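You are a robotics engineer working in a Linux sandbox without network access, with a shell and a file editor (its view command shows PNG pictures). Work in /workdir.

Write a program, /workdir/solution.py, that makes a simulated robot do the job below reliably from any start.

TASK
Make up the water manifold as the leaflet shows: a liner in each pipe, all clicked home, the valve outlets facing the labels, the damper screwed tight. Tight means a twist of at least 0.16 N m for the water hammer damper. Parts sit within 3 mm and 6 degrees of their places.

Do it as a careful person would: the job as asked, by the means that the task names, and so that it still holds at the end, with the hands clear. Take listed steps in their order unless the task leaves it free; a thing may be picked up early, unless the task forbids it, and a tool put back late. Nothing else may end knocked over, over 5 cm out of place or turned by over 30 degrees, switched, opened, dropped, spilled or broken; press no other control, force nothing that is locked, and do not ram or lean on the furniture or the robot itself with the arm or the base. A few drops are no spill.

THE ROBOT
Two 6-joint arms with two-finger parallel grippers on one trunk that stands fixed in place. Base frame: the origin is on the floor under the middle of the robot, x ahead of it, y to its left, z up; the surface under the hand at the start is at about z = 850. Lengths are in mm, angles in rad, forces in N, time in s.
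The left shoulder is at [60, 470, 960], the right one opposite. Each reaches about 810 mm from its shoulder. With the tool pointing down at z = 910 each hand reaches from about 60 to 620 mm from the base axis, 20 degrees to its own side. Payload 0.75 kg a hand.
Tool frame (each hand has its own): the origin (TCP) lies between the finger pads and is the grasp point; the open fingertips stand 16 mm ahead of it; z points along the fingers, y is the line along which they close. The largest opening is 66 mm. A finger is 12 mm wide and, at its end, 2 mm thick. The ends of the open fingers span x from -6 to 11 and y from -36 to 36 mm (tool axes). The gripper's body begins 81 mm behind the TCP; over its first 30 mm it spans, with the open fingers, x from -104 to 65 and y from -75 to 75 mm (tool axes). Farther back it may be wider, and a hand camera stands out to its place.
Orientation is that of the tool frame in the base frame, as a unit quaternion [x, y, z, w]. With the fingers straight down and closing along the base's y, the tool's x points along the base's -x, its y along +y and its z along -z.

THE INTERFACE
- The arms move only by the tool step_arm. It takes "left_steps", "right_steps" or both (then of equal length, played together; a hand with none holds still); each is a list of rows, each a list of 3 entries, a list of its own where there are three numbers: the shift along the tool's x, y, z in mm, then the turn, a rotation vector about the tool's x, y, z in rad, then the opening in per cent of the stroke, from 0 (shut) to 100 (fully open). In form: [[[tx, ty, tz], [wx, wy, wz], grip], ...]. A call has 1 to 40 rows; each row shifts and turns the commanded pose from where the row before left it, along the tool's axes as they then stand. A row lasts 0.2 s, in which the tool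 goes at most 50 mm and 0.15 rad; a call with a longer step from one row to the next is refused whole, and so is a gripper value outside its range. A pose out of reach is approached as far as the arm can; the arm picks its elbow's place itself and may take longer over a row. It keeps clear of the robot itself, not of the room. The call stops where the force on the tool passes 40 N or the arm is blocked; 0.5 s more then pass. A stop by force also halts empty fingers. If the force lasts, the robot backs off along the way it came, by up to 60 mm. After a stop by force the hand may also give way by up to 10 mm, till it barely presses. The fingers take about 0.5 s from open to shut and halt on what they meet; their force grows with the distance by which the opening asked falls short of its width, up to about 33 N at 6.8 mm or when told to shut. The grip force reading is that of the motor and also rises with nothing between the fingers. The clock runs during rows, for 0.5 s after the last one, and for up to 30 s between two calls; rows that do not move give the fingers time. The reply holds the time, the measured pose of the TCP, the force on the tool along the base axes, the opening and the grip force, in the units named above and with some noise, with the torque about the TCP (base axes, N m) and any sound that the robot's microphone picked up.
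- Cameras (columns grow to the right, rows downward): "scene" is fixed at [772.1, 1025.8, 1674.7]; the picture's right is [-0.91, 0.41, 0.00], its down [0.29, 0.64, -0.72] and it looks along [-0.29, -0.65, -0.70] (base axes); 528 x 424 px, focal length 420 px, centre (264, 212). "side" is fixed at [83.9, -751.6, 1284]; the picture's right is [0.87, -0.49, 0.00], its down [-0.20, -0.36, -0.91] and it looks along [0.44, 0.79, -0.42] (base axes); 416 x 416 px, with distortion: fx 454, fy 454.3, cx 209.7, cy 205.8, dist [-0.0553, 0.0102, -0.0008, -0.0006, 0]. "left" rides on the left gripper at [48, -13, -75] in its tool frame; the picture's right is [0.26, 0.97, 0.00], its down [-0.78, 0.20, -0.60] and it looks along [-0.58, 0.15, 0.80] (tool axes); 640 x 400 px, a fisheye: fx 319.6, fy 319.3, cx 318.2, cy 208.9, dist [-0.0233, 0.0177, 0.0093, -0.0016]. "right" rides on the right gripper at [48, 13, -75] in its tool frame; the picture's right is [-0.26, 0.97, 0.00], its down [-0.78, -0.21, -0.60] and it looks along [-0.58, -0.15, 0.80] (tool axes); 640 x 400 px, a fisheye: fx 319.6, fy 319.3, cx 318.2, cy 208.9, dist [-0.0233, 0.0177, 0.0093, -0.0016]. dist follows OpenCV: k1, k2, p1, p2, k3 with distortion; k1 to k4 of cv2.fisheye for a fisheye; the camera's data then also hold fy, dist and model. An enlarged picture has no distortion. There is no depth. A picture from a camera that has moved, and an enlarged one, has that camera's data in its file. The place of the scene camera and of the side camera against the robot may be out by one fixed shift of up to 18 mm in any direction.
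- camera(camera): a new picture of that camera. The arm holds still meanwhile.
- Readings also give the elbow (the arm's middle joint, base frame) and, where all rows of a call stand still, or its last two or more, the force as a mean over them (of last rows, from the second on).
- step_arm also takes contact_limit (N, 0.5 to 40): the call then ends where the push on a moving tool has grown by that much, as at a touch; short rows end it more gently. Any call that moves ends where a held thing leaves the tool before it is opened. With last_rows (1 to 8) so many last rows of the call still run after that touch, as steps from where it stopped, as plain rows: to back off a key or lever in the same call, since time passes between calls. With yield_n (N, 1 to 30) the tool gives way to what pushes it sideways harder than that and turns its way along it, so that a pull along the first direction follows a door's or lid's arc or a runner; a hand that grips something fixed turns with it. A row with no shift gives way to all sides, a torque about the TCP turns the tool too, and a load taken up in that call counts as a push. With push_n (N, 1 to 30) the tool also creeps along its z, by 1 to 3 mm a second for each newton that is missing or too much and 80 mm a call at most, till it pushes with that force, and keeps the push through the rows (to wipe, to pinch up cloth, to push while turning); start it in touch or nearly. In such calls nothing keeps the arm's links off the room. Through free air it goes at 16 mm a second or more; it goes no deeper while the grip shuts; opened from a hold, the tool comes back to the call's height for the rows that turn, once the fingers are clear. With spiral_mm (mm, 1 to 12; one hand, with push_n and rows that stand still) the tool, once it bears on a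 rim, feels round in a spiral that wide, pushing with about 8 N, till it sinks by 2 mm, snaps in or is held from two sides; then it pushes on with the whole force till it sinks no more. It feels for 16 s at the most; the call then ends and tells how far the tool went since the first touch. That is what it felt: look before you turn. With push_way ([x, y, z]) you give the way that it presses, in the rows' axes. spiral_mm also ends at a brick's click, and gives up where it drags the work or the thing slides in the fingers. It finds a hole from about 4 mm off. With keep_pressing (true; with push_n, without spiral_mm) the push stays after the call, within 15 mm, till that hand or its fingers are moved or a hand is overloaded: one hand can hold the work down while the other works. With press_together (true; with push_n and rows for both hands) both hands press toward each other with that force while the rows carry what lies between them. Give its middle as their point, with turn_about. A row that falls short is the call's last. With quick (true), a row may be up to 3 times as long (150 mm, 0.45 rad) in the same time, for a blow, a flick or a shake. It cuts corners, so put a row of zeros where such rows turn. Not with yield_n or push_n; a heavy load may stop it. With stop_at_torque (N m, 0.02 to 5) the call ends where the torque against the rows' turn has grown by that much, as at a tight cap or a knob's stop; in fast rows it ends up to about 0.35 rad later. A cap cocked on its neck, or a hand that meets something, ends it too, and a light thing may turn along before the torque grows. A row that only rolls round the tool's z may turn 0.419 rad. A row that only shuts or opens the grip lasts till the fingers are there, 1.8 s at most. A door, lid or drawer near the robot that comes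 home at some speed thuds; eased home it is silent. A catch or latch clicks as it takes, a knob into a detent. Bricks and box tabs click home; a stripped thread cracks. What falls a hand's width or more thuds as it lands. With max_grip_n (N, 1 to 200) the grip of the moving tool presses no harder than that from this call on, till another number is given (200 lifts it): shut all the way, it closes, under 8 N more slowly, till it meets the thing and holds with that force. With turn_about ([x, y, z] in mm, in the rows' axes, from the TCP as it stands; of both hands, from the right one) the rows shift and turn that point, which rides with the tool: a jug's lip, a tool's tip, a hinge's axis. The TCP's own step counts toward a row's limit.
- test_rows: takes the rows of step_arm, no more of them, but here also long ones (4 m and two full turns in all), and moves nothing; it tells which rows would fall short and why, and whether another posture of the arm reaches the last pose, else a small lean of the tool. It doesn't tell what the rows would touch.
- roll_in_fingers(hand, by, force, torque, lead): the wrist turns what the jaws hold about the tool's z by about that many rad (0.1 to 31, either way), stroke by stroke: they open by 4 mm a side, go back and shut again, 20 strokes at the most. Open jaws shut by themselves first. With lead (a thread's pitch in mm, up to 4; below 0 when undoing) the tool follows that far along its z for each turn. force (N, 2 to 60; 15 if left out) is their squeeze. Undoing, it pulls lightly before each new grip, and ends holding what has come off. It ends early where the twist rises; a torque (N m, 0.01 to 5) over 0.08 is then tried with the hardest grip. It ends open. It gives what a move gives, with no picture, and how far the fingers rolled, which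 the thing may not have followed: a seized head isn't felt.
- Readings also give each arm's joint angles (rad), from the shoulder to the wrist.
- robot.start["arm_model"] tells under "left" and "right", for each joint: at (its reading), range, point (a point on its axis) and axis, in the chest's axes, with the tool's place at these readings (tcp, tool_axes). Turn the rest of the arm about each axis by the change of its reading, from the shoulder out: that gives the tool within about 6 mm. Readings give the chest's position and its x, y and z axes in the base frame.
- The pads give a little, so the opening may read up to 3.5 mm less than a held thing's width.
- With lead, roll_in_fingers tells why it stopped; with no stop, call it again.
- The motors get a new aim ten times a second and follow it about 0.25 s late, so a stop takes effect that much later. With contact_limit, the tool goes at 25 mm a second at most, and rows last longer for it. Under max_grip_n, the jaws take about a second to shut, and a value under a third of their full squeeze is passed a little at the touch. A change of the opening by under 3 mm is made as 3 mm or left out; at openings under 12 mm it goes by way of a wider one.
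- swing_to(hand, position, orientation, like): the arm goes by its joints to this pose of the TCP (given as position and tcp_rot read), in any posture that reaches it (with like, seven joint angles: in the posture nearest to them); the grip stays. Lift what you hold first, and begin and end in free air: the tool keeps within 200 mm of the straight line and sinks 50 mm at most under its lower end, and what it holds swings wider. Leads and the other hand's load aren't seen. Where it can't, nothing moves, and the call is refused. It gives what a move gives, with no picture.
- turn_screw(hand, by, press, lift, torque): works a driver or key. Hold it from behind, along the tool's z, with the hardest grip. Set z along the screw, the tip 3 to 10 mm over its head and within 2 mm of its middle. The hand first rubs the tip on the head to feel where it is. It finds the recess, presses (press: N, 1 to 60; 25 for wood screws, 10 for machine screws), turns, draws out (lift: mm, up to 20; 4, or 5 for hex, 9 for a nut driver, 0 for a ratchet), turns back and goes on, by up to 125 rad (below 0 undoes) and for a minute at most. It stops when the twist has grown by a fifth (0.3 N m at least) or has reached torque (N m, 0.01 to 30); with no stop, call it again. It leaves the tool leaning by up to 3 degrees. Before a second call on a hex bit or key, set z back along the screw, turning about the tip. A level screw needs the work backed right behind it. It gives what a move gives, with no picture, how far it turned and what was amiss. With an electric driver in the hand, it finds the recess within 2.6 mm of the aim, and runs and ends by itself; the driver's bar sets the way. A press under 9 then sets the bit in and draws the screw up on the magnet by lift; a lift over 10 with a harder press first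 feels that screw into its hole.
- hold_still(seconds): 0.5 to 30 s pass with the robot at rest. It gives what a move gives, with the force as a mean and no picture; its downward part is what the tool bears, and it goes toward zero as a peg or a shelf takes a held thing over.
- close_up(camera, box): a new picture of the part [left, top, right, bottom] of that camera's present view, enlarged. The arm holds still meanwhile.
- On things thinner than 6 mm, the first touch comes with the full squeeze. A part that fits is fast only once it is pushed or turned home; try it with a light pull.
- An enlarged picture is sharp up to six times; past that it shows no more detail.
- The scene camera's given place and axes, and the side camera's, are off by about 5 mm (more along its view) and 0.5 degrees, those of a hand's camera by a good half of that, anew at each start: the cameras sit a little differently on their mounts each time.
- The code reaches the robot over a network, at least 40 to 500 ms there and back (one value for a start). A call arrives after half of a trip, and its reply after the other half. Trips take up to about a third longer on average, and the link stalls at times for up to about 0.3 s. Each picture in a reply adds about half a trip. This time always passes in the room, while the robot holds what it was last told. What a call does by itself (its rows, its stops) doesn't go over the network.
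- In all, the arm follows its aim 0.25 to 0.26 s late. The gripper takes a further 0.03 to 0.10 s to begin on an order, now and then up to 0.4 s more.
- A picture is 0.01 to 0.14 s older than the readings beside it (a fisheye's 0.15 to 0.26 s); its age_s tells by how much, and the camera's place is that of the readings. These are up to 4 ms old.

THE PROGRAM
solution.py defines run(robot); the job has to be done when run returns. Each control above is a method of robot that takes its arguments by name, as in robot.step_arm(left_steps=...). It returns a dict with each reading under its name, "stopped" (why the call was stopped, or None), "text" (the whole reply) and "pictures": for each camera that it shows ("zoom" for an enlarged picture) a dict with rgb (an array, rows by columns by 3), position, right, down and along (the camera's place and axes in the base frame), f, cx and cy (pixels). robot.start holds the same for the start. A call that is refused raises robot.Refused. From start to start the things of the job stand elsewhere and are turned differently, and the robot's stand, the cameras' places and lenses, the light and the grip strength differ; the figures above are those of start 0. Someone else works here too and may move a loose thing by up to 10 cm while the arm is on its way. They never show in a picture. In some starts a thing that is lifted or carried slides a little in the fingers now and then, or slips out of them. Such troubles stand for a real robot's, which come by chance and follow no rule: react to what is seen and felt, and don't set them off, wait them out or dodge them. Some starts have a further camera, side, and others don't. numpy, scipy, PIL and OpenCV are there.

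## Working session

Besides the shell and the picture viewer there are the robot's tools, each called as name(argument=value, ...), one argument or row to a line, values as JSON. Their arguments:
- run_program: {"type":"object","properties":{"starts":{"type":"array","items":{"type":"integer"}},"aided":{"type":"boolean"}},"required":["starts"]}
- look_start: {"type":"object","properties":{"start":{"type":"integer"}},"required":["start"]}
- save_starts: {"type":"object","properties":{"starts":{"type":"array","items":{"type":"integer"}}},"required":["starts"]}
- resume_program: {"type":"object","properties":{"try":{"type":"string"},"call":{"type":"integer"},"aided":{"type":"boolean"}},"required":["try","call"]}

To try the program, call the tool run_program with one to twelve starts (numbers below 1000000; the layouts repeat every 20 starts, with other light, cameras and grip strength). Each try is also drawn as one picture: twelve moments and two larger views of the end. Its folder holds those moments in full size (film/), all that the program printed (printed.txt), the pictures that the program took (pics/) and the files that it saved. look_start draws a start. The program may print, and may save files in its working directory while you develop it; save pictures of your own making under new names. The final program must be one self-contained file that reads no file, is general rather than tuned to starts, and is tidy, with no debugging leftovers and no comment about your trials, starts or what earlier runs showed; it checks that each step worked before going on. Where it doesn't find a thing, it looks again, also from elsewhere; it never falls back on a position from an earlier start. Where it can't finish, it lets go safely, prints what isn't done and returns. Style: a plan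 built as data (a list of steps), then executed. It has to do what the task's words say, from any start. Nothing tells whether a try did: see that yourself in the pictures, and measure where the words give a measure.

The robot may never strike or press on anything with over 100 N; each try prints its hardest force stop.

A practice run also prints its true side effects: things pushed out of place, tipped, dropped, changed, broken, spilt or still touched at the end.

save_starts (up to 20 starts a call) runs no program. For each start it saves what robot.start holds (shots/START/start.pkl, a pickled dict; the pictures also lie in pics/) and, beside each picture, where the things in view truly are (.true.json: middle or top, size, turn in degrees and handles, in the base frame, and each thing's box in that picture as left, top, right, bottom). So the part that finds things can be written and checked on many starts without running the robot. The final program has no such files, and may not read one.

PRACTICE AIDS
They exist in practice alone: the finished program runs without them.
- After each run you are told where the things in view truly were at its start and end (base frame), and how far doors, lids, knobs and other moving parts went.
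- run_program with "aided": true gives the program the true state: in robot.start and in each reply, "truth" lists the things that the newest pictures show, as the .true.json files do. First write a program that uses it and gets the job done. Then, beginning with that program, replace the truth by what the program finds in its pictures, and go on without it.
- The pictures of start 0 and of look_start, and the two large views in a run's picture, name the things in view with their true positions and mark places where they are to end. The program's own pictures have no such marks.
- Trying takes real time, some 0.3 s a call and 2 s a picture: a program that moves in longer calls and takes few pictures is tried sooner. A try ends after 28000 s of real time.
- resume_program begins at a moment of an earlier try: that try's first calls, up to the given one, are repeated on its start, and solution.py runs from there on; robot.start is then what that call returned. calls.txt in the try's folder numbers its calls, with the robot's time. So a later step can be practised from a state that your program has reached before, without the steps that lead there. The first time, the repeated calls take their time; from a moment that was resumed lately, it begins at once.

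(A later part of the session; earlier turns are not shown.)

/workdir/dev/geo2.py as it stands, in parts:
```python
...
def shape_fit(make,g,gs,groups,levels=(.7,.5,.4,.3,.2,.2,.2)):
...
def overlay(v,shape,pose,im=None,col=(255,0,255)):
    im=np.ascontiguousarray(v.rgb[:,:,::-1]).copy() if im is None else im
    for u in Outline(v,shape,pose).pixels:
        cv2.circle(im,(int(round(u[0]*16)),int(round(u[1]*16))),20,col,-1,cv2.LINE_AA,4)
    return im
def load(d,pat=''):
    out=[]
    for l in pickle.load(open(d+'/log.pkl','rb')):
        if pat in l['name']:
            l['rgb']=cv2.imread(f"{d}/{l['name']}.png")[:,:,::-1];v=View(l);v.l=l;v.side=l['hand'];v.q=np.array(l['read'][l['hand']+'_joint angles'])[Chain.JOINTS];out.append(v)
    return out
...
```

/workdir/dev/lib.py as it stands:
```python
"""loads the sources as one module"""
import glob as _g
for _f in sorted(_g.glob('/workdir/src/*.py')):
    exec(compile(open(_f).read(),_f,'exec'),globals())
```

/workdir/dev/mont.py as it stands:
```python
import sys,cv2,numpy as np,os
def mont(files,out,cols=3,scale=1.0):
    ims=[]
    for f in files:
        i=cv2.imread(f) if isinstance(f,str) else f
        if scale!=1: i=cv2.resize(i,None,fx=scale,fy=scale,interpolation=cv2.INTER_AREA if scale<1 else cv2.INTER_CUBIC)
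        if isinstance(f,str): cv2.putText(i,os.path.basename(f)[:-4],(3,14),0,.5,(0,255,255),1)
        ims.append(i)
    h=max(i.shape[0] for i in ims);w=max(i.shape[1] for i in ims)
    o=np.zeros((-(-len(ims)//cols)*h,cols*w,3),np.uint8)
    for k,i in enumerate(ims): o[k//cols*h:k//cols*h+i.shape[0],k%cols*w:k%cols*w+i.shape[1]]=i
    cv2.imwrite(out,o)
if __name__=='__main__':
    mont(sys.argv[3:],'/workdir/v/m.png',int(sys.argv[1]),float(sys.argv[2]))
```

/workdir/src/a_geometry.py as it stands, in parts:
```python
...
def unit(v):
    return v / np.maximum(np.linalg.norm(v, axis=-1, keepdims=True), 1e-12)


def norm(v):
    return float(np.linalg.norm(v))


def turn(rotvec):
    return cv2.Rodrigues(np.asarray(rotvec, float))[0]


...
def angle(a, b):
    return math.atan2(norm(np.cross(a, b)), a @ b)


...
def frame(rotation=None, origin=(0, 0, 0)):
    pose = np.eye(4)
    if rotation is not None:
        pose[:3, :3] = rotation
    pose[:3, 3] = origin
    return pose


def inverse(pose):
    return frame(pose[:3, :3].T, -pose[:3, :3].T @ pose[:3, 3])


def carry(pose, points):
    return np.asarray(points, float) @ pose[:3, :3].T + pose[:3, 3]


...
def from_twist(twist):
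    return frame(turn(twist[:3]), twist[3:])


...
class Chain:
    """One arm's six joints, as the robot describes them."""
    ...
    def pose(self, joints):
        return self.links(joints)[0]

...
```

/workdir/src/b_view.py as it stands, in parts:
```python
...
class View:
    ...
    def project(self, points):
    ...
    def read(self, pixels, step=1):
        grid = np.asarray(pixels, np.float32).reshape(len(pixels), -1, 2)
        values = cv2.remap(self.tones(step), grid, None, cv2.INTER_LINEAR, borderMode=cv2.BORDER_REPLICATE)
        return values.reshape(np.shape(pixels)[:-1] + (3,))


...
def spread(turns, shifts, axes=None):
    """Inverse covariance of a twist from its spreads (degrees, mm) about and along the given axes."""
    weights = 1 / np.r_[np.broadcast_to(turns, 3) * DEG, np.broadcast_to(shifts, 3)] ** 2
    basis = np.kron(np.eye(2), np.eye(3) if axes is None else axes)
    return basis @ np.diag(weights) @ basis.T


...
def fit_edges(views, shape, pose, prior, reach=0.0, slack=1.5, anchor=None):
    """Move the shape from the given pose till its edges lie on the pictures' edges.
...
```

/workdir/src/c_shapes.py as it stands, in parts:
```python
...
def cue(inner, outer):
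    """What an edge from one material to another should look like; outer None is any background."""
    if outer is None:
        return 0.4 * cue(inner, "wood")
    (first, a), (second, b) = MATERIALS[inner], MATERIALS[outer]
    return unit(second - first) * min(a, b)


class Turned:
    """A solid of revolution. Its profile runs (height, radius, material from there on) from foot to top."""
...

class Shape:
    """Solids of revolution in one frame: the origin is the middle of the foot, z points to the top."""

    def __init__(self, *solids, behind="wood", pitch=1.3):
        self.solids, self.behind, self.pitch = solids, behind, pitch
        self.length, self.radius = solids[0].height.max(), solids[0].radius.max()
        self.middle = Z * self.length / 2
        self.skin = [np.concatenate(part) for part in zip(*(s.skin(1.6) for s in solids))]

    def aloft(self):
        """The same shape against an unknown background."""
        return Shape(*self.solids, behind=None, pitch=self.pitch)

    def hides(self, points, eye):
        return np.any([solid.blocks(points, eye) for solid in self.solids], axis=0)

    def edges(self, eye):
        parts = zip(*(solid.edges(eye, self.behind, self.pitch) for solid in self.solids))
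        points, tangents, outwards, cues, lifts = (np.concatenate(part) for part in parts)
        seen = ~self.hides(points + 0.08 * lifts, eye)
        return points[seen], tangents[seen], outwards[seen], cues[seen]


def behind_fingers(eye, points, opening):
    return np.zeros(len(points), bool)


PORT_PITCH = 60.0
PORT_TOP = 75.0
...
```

```bash
cd /workdir; cat > dev/fing.py <<'EOF'
from geo2 import *
st=pickle.load(open('shots/0/start.pkl','rb'));K={h:Chain(st,h) for h in('left','right')};x=np.load('dev/cal0.npy');Yp={'left':x[4:22],'right':x[22:]}
def corr(h,q): return K[h].pose(q+Yp[h][:6]*DEG)@inverse(K[h].pose(q))
def tool(l,h):
    r=l['read'];q=np.array(r[h+'_joint angles'])[Chain.JOINTS]
    return corr(h,q)@frame(Rotation.from_quat(r[h+'_tcp_rot']).as_matrix(),r[h+'_position'])
def calib(v): v.pose=corr(v.side,v.q)@v.told@from_twist(Yp[v.side][6:12]*[DEG,DEG,DEG,1,1,1]);return v
if __name__=='__main__':
    V=[calib(v) for v in load('runs/007_start0','hand')]
    outs=[]
    for k,(ax,val) in ((3,(0,0)),(1,(1,0)),(4,(1,0))):
        v=V[k];T=tool(v.l,'left');s=.35
        a,b=np.meshgrid(np.arange(-110,90,s),np.arange(-190,30,s))
        P=np.zeros(a.shape+(3,));P[...,ax]=a;P[...,2]=b;P[...,1-ax]=val
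        px=v.project(carry(T,P)).astype(np.float32)
        o=cv2.remap(np.ascontiguousarray(v.rgb[:,:,::-1]),px,None,cv2.INTER_CUBIC);o=(255*(o/255)**.5).astype(np.uint8)
        for g in range(-100,90,20): cv2.line(o,(int((g+110)/s),0),(int((g+110)/s),999),(0,255,0) if g else (0,0,255))
        for g in range(-180,30,20): cv2.line(o,(0,int((g+190)/s)),(999,int((g+190)/s)),(0,255,0) if g else (0,0,255))
        outs.append(o);print(v.l['name'],carry(inverse(T),v.eye),v.l['read']['left_opening'])
    mont(outs,'v/m.png',3)
EOF
python3 dev/fing.py
```

```text
044_hand0_0 [   7.51 -328.49  -93.46] 0.0
040_hand100_90 [326.02  11.01 -91.53] 66.0
046_hand0_90 [329.61   6.8  -88.49] 0.0
```

View /workdir/v/m.png

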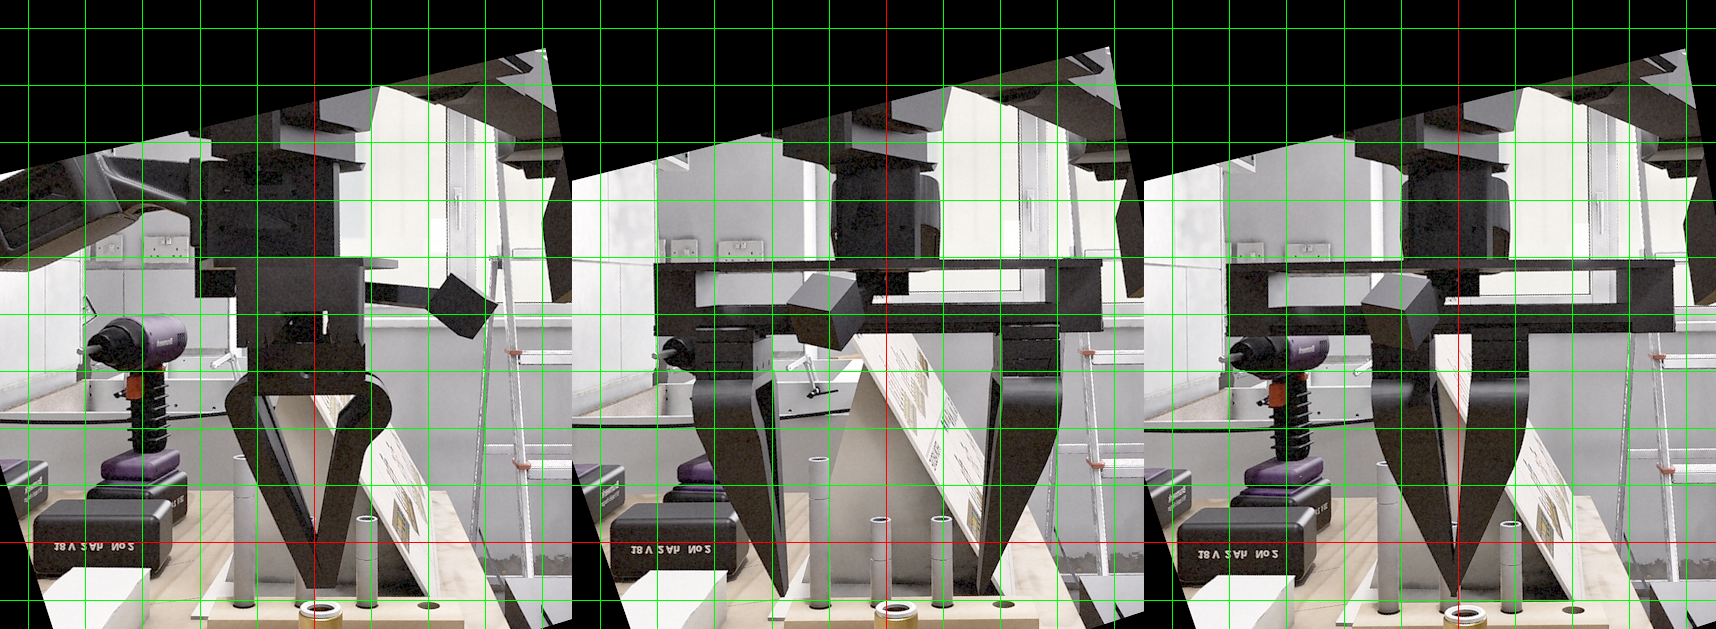

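```bash
cd /workdir; cat > dev/prof.py <<'EOF'
from fing import *
V={v.l['name'][:3]:calib(v) for v in load('runs/007_start0')}
V.update({'5'+v.l['name'][:3]:calib(v) for v in load('runs/005_start0')})
def rect(v,c,ax,half=(42,24),s=.1):
    c=vec(*c);n=unit(v.eye-c);b=unit(np.cross(n,ax))
    a_,b_=np.meshgrid(np.arange(-half[0],half[0],s),np.arange(-half[1],half[1],s))
    P=c+a_[...,None]*ax-b_[...,None]*b
    o=cv2.remap(np.ascontiguousarray(v.rgb[:,:,::-1]),v.project(P).astype(np.float32),None,cv2.INTER_CUBIC)
    g=o.copy()
    for k in range(-50,51,5):
        col=(255,0,0) if k%10==0 else (255,200,0)
        if k==0: col=(0,0,255)
        cv2.line(g,(int(round((k+half[0])/s)),0),(int(round((k+half[0])/s)),9999),col);cv2.line(g,(0,int(round((k+half[1])/s))),(9999,int(round((k+half[1])/s))),col)
    print(v.l['name'],norm(v.eye-c),angle(n,ax)/DEG)
    return cv2.addWeighted(o,.6,g,.4,0)
d=lambda a:vec(math.cos(a*DEG),math.sin(a*DEG),0)
if __name__=='__main__':
  mont([rect(V['024'],(374,-297,863.5),d(8)),rect(V['5006'],(384,-373,863.5),d(-74)),rect(V['035'],(392,-178,867),d(-33)),rect(V['033'],(392,-178,867),d(-33)),rect(V['031'],(317,-372,862),Z),rect(V['016'],(460,168,864),Z)],'v/m.png',2)
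EOF
python3 dev/prof.py
```

```text
024_valve 147.58295321694462 88.6763807203536
006_stop 165.2478329105625 99.09118581725942
035_damper 169.83438164806776 91.8587918355556
033_damper 169.14898872639233 96.59423122256308
031_wheel 137.54363695697984 56.75179728602469
016_liner 157.5422568308689 45.528499723032404
```

View /workdir/v/m.png

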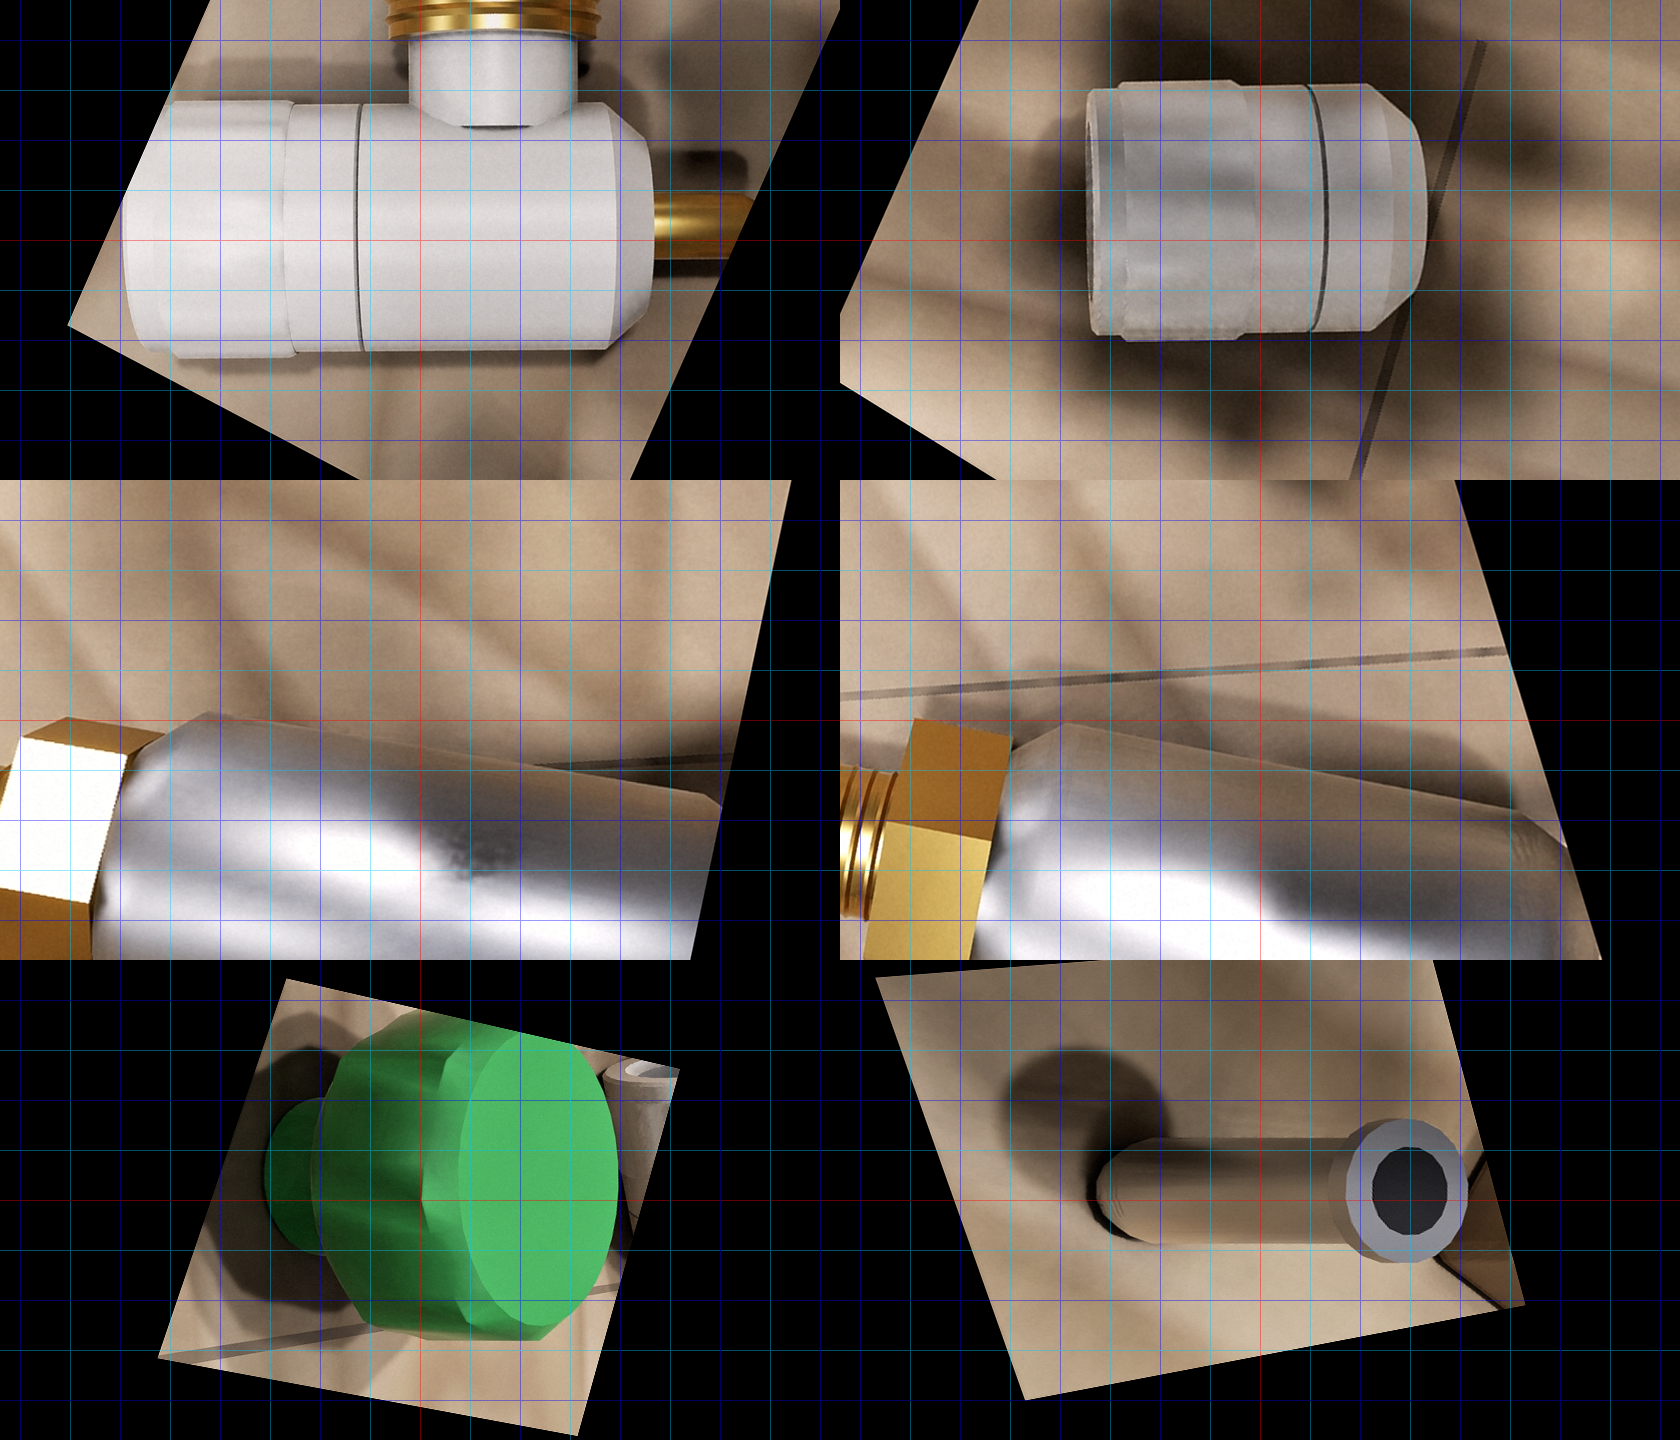

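```bash
cd /workdir; python3 - <<'EOF'
s=open('src/c_shapes.py').read()
s=s.replace('''def behind_fingers(eye, points, opening):
    return np.zeros(len(points), bool)
''','''FINGERTIP = 16.0
# A finger as planes (n, d) with n . p <= d inside, in tool axes with y counted outward from the pad.
FINGER = np.array([(0, 0, 1, 17.2), (0, -1, -0.07, -0.1), (0, 1, 0.47, 10.0), (0, 1, 0, 27.5),
                   (-1, 0, 0.42, 12.0), (1, 0, 0.33, 13.6), (0, 0, -1, 72.0)])


def behind_fingers(eye, points, opening):
    """Whether a finger lies between the eye and each point (tool axes)."""
    hidden = np.zeros(len(points), bool)
    for sign in (1, -1):
        start = eye * (1, sign, 1) - Y * opening / 2
        rate = (points - eye) * (1, sign, 1) @ FINGER[:, :3].T
        t = (FINGER[:, 3] - FINGER[:, :3] @ start) / np.where(np.abs(rate) < 1e-9, 1e-9, rate)
        enter, leave = np.where(rate < 0, t, 0).max(1), np.where(rate >= 0, t, 1).min(1)
        hidden |= enter < leave
    return hidden
''')
open('src/c_shapes.py','w').write(s)
EOF
cat > dev/geo5.py <<'EOF'
from prof import *
for v in V.values(): v.hand=(tool(v.l,v.side),v.l['read'][v.side+'_opening'])
def lying(foot,a,roll=0):
    z=d(a);x=np.cross(Z,z)*(1 if roll==0 else -1);return frame(np.c_[x,np.cross(z,x),z],foot)
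OUT=lambda h:frame(turn(Y*math.pi/2),Z*h)
def socket(rb,rn): return [(20,0,'dark'),(20,7.65,'dark'),(1.2,7.65,'white'),(0,9.2,'white'),(0,rb-.1,'white'),(3,rb-.1,'white'),(3,rn,'white'),(15,rn,'white'),(15.3,rb,'white')]
def valve(g):
    rb,rn,z1,z2,r2,rs,L,oz,orr,o1,tr,o2=g
    return Shape(Turned(socket(rb,rn)+[(z1,rb,'white'),(z2,r2,'white'),(z2,rs,'brass'),(L-1.5,rs,'brass'),(L,rs-1,'brass'),(L,0,None)]),
       Turned([(8,0,'white'),(8,orr,'white'),(o1,orr,'brass'),(o1,tr,'brass'),(o2,tr,'brass'),(o2,6.5,'dark'),(o2,0,None)],OUT(oz)))
def stop(g):
    rb,rn,z1,z2,r2=g
    return Shape(Turned(socket(rb,rn)+[(z1,rb,'white'),(z2,r2,'white'),(z2,0,None)]))
def wheel(g):
    rh,z0,r0,z1,r,z2,rt,L=g
    return Shape(Turned([(0,0,'green'),(0,rh,'green'),(z0,rh,'green'),(z0,r0,'green'),(z1,r,'green'),(z2,r,'green'),(L,rt,'green'),(L,0,None)]))
def liner(g):
    r0,z0,rs,zf,rf,L,rd=g
    return Shape(Turned([(0,0,'mirror'),(0,r0,'mirror'),(z0,rs,'mirror'),(zf,rs,'mirror'),(zf,rf,'mirror'),(L,rf,'steel'),(L,rd,'dark'),(L,0,None)]),pitch=.8)
def damper(g):
    rt,z0,z1,r1,z2,rb,z3,z4,r4,L,r5=g
    return Shape(Turned([(0,0,'brass'),(0,rt-1,'brass'),(1,rt,'brass'),(z0,rt,'brass'),(z0,14,'brass'),(z1,14,'brass'),(z1,r1,'steel'),(z2,rb,'steel'),(z3,rb,'steel'),(z4,r4,'steel'),(L,r5,'steel'),(L,0,None)],rough=[3,4,5]))
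def stub(g):
    r,L,m0,m1=g
    return Shape(Turned([(0,0,'dark'),(0,5.6,'red'),(0,r-.7,'red'),(.7,r,'red'),(m0,r,'dark'),(m1,r,'red'),(L-.7,r,'red'),(L,r-.7,'red'),(L,5.6,'dark'),(L,0,None)]),pitch=.8)
import sys
J={'valve':(valve,[12.3,12.7,46,50,8.5,3.2,61.5,35,8.4,20,10.3,29.5],['024','025','026','027','5002','5004'],lying((346.5,-299.5,863.7),8)),
'stop':(stop,[12.3,12.7,28,32,8.5],['028','029','5006','5008'],lying((379,-358,863.7),-74)),
'wheel':(wheel,[8,10,14,12,16.6,21,14.5,23],['030','031','032','5008'],frame(None,(315,-372,851))),
'liner':(liner,[4.3,2,5.3,25,7,27,4.25],['015','016','017'],frame(None,(459,167,851))),
'damper':(damper,[7.5,13,23,13,29,17,79,84,12,86,6],['033','034','035','5012'],lying((339,-158,868),-44)),
'stub':(stub,[7.5,58,21,22.5],['018','019','5024','5022'],lying((415,312,858.5)-d(-1)*29,-1))}
ims=[]
for n in sys.argv[1:]:
    mk,g,names,P=J[n];groups=[]
    for k in names:
        f=max((fit_edges([V[k]],mk(g),P@frame(turn(Y*a*DEG)),spread(1.,3)*np.diag([1,.05,1,1,1,1]),12,2) for a in ((-8,0,8) if n in('damper','stub') else (0,))),key=lambda f:f.support);print(n,k,tw(f.pose),round(f.support,2))
        groups.append([[V[k]],f.pose,spread(1,.7)])
    g=shape_fit(mk,g,[1.]*len(g),groups,(1.5,1,1,.7,.5,.4,.3,.2,.2,.2))
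    ims+=[overlay(gr[0][0],mk(g),gr[1]) for gr in groups[:3]]
mont(ims,'v/m.png',6,.48)
EOF
time python3 dev/geo5.py valve stop wheel liner damper stub
```

```text
valve 024 [  65.74   75.04   76.86  346.77 -300.36  861.34] 0.68
valve 025 [  65.85   75.13   75.63  346.14 -298.63  863.19] 0.65
valve 026 [  62.81   76.05   73.2   345.61 -300.99  862.76] 0.69
valve 027 [  63.72   76.57   74.9   347.38 -300.47  862.25] 0.73
valve 5002 [  63.54   76.18   75.29  346.74 -300.1   862.14] 0.71
valve 5004 [  62.25   76.14   72.53  345.63 -301.31  862.59] 0.72
g [12.48 13.06 45.66 49.76  8.8   3.22 60.93 34.67  8.45 19.21 10.3  29.08] 
sd [0.04 0.04 0.14 0.14 0.19 0.05 0.17 0.09 0.06 0.07 0.05 0.08] 
support [0.8  0.81 0.87 0.8  0.88 0.86]
stop 028 [  89.39   13.39   13.36  382.78 -355.72  862.6 ] 0.78
stop 029 [  88.59   14.15   14.29  380.21 -355.37  864.04] 0.77
stop 5006 [  87.92   12.84   13.15  382.25 -355.8   863.08] 0.87
stop 5008 [  88.09   12.44   12.72  380.33 -354.81  862.99] 0.83
g [12.37 12.9  27.73 31.71  8.9 ] 
sd [0.05 0.05 0.17 0.12 0.19] 
support [0.79 0.81 0.93 0.84]
wheel 030 [  -0.03    3.29    0.    318.86 -371.02  848.41] 0.63
wheel 031 [   0.04   -2.05    0.    319.99 -369.73  850.56] 0.88
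wheel 032 [   0.32   -2.13    0.    320.22 -369.1   850.52] 0.84
wheel 5008 [  -0.61   -1.58   -0.    319.89 -369.9   850.36] 0.75
g [ 8.06 10.   14.   11.54 16.37 20.65 15.3  22.39] 
sd [0.14 1.   1.   0.22 0.07 0.39 0.24 0.26] 
support [0.59 0.88 0.9  0.76]
liner 015 [ -0.05   1.27  -0.   460.2  168.64 856.05] 0.99
liner 016 [ -1.01  -0.75  -0.   460.49 169.07 853.13] 0.94
liner 017 [  0.07  -0.58  -0.   459.75 168.91 855.32] 0.94
g [ 4.46  1.46  5.22 26.5   7.07 26.54  4.27] 
sd [0.36 0.5  0.05 0.44 0.04 0.43 0.04] 
support [0.99 0.98 0.99]
damper 033 [  83.39   39.68   39.77  344.94 -161.16  865.04] 0.34
damper 034 [  86.31   31.75   31.53  343.36 -159.22  868.62] 0.5
damper 035 [  85.64   32.22   32.28  344.65 -160.72  865.69] 0.55
damper 5012 [  84.18   37.54   37.56  344.46 -159.17  869.11] 0.37
g [ 7.25 13.   22.91 13.22 29.1  15.86 79.09 84.29 12.25 86.    6.  ] 
sd [0.06 1.   0.94 0.6  0.71 0.13 0.69 0.83 0.73 1.   1.  ] 
support [0.37 0.47 0.54 0.41]
stub 018 [ 69.45  68.71  68.9  386.15 312.82 857.29] 0.99
stub 019 [ 70.46  69.36  68.05 386.97 312.08 858.25] 0.86
stub 5024 [ 69.94  69.17  68.6  388.71 313.86 854.83] 0.77
stub 5022 [ 69.63  69.2   68.95 384.72 312.5  861.05] 0.71
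g [ 7.48 58.74 22.02 23.41] 
sd [0.03 0.29 0.1  0.1 ] 
support [0.99 0.92 0.85 0.74]
real	0m15.477s
user	0m15.208s
sys	0m0.415s
```

View /workdir/v/m.png

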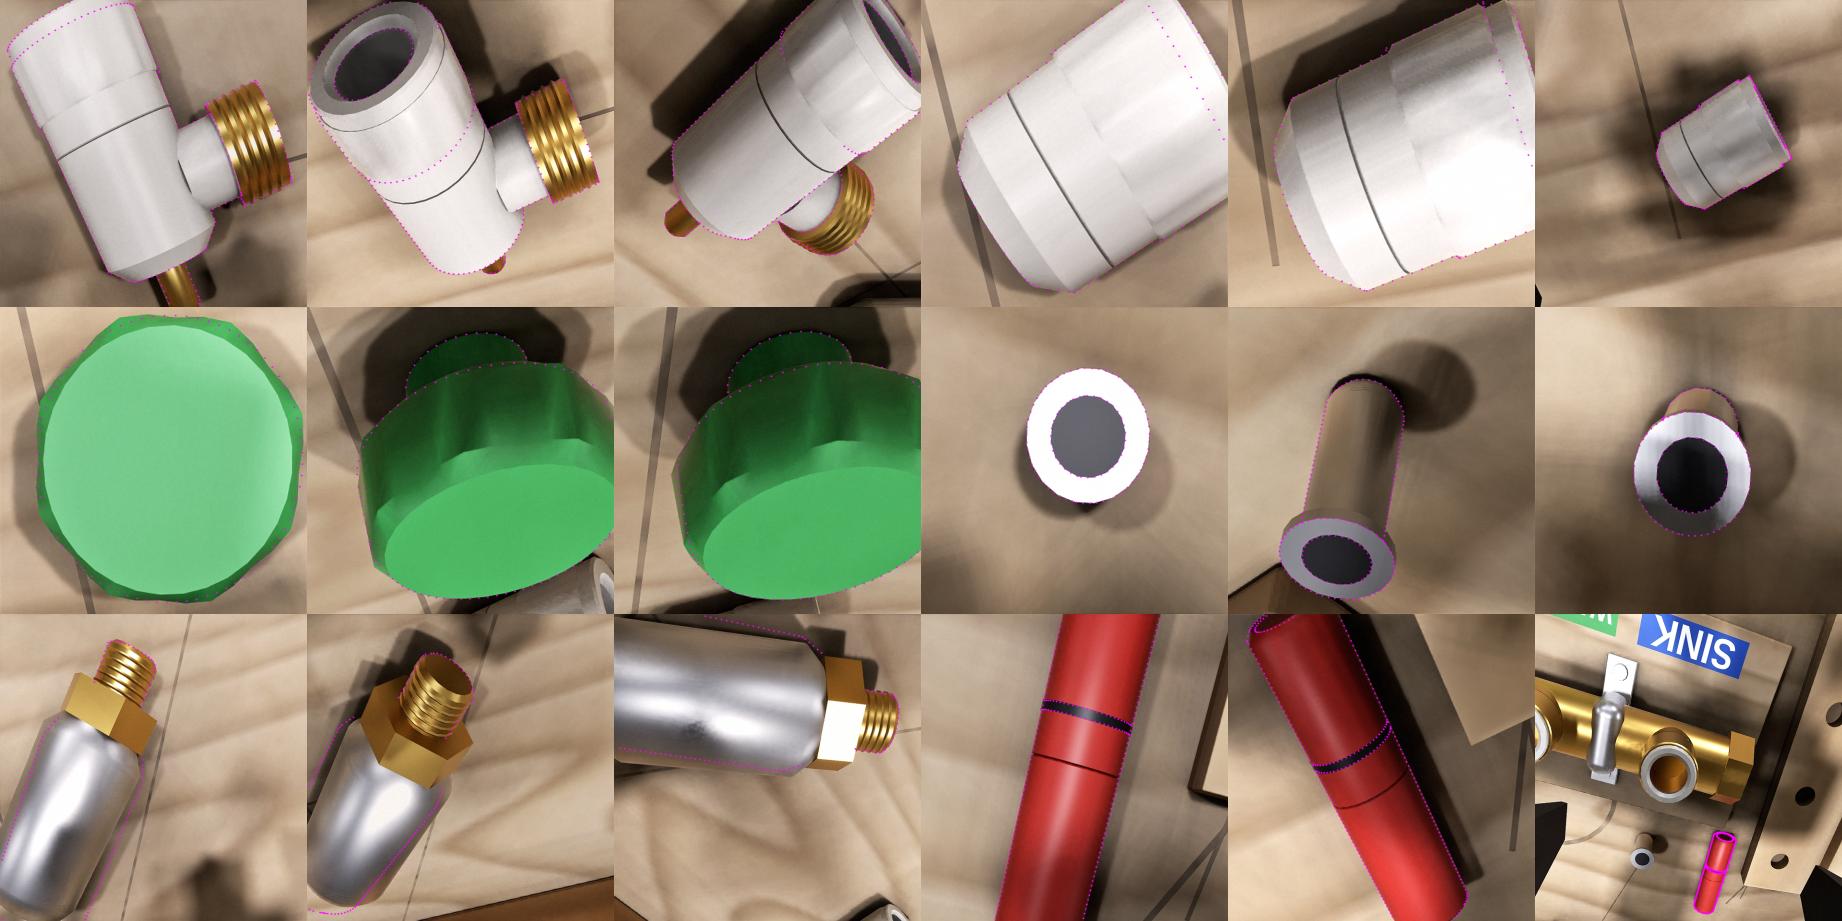

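```bash
cd /workdir; python3 - <<'EOF'
s=open('src/c_shapes.py').read()
s=s.replace('''class Shape:
    """Solids''','''class Nut:
    """A brass hexagon between two heights, with a corner toward +x."""

    def __init__(self, low, high, corner):
        self.low, self.high = low, high
        a = np.arange(6) * math.pi / 3
        self.corners = np.c_[np.cos(a), np.sin(a), 0 * a] * corner
        self.faces = np.c_[np.cos(a + math.pi / 6), np.sin(a + math.pi / 6), 0 * a]
        self.planes = np.r_[np.c_[self.faces, np.full(6, corner * math.cos(math.pi / 6))],
                            [(0, 0, 1, high), (0, 0, -1, -low)]]

    def blocks(self, points, eye):
        return crosses(self.planes, eye, points)

    def edges(self, eye, behind, pitch):
        rows = []
        front = self.planes[:, :3] @ eye > self.planes[:, 3]
        for i in range(6):
            low, high, onward = self.corners[i] + Z * self.low, self.corners[i] + Z * self.high, self.corners[(i + 1) % 6] - self.corners[i]
            for start, line, other in ((low, high - low, (i - 1) % 6), (high, onward, 6), (low, onward, 7)):
                if front[i] or front[other]:
                    lift = unit(self.planes[i, :3] + self.planes[other, :3])
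                    look = cue("brass", behind) if front[i] != front[other] else np.zeros(3)
                    share = np.linspace(0.1, 0.9, int(norm(line) / pitch))[:, None]
                    rows.append(np.c_[start + share * line, np.tile(np.r_[line, lift, look, lift], (len(share), 1))])
        return np.split(np.vstack(rows), 5, axis=1)

    def skin(self, pitch):
        u, v = np.mgrid[0.1:1:0.2, self.low + pitch / 2:self.high:pitch].reshape(2, -1, 1)
        points = [self.corners[i] * (1 - u) + self.corners[(i + 1) % 6] * u + Z * v for i in range(6)]
        return np.vstack(points), np.repeat(self.faces, len(u), 0), np.full(6 * len(u), "brass")


def crosses(planes, eye, points):
    """Whether the line from the eye to each point passes through the convex solid n . p <= d."""
    rate = (points - eye) @ planes[:, :3].T
    t = (planes[:, 3] - planes[:, :3] @ eye) / np.where(np.abs(rate) < 1e-9, 1e-9, rate)
    return np.where(rate < 0, t, 0).max(1, initial=0) < np.where(rate >= 0, t, 1).min(1, initial=1)


class Shape:
    """Solids''')
a=s.index('    hidden = np.zeros(len(points), bool)\n    for sign in (1, -1):');b=s.index('PORT_PITCH =')
s=s[:a]+'''    return np.any([crosses(FINGER, eye * (1, sign, 1) - Y * opening / 2, points * (1, sign, 1) - Y * opening / 2)
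                   for sign in (1, -1)], axis=0)


def pipe_shape(length, colour, rim):
    return Shape(Turned([(0, 0, "dark"), (0, 5.6, rim), (0, 6.9, colour), (0.6, 7.5, colour), (21.7, 7.5, "dark"),
                         (23.1, 7.5, colour), (length - 0.6, 7.5, colour), (length, 6.9, rim), (length, 5.6, "dark"),
                         (length, 0, None)]), pitch=1.0)


def wheel_shape(colour):
    return Shape(Turned([(0, 0, "dark"), (0, 3.4, colour), (0, 8, colour), (10, 8, colour), (10, 14.5, colour),
                         (11.7, 16.45, colour), (20.8, 16.45, colour), (22.7, 15.2, colour), (22.7, 0, None)]))


SOCKET = [(20, 0, "dark"), (20, 7.65, "dark"), (1.2, 7.65, "white"), (0, 9.2, "white"), (0, 12.3, "white"),
          (3, 12.9, "white"), (14, 12.9, "white"), (17, 12.4, "white")]
OUTLET_HEIGHT = 34.8
SHAPES = {
    "damper": Shape(Turned([(0, 0, "brass"), (0, 6.3, "brass"), (1, 7.25, "brass"), (13, 7.25, "brass"),
                            (23, 7.25, "brass"), (23, 13, "steel"), (29, 16, "steel"), (79, 16, "steel"),
                            (84, 12, "steel"), (86, 6, "steel"), (86, 0, None)]), Nut(13, 23, 15)),
    "short pipe": pipe_shape(84, "grey", "white"),
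    "long pipe": pipe_shape(128, "grey", "white"),
    "pipe stub": pipe_shape(58, "red", "red"),
    "liner": Shape(Turned([(0, 0, "mirror"), (0, 4.4, "mirror"), (1.6, 5.25, "mirror"), (25, 5.25, "mirror"),
                           (25, 7.05, "mirror"), (26.7, 7.05, "steel"), (26.7, 4.25, "dark"), (26.7, 0, None)]), pitch=0.8),
    "stop end": Shape(Turned(SOCKET + [(27.9, 12.4, "white"), (31.9, 8.8, "white"), (31.9, 0, None)])),
    "valve": Shape(Turned(SOCKET + [(45.9, 12.4, "white"), (49.9, 8.8, "white"), (49.9, 3.2, "brass"),
                                    (59.8, 3.2, "brass"), (61.3, 2.2, "brass"), (61.3, 0, None)]),
                   Turned([(8, 0, "white"), (8, 8.45, "white"), (19.3, 8.45, "brass"), (19.3, 10.3, "brass"),
                           (29.2, 10.3, "brass"), (29.2, 6.5, "dark"), (29.2, 0, None)],
                          frame(turn(Y * math.pi / 2), Z * OUTLET_HEIGHT))),
    "blue wheel": wheel_shape("blue"),
    "green wheel": wheel_shape("green"),
    "yellow wheel": wheel_shape("yellow"),
}

'''+s[b:]
open('src/c_shapes.py','w').write(s)
EOF
cat > dev/geo6.py <<'EOF'
import sys;sys.argv=sys.argv[:1]
exec(open('/workdir/dev/geo5.py').read().split('import sys')[0])
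def damper(g):
    rt,z0,z1,r1,z2,rb,z3,z4,r4,L,r5,c=g
    return Shape(Turned([(0,0,'brass'),(0,rt-1,'brass'),(1,rt,'brass'),(z0,rt,'brass'),(z1,rt,'brass'),(z1,r1,'steel'),(z2,rb,'steel'),(z3,rb,'steel'),(z4,r4,'steel'),(L,r5,'steel'),(L,0,None)]),Nut(z0,z1,c))
g=[7.25,13,23,13,29,16.5,79,84,12,86,6,15];groups=[]
for k in ['033','034','035','5012','5004']:
    f=max((fit_edges([V[k]],damper(g),lying((344.5,-160,867),a)@frame(turn(Z*r*DEG)),spread([1,3,15],3),8,2) for a in (-50,-46,-42) for r in (0,15,30,45)),key=lambda f:f.support);print(k,f.pose[:3,2],f.pose[:3,3],round(f.support,2))
    groups.append([[V[k]],f.pose,spread([1,2,10],1)])
g=shape_fit(damper,g,[2.]*len(g),groups,(1.5,1.5,1,1,.7,.5,.4,.3,.2,.2,.2))
mont([overlay(gr[0][0],damper(g),gr[1]) for gr in groups[:3]],'v/m.png',3,.9)
EOF
python3 dev/geo6.py
```

```text
033 [ 0.72 -0.7   0.01] [ 343.95 -160.28  858.98] 0.62
034 [ 0.71 -0.7  -0.  ] [ 348.87 -159.79  859.4 ] 0.72
035 [ 0.72 -0.69 -0.  ] [ 344.05 -158.12  861.14] 0.73
5012 [ 0.73 -0.68  0.  ] [ 346.82 -161.11  857.2 ] 0.66
5004 [ 0.72 -0.69 -0.  ] [ 345.27 -160.18  865.11] 0.61
g [ 7.6  12.37 22.88 12.85 27.49 16.21 78.89 83.07 11.25 86.23  6.13 14.63] 
sd [0.05 0.08 0.1  0.11 0.25 0.08 0.38 1.25 1.57 1.23 1.78 0.05] 
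support [0.67 0.77 0.74 0.72 0.69]
```

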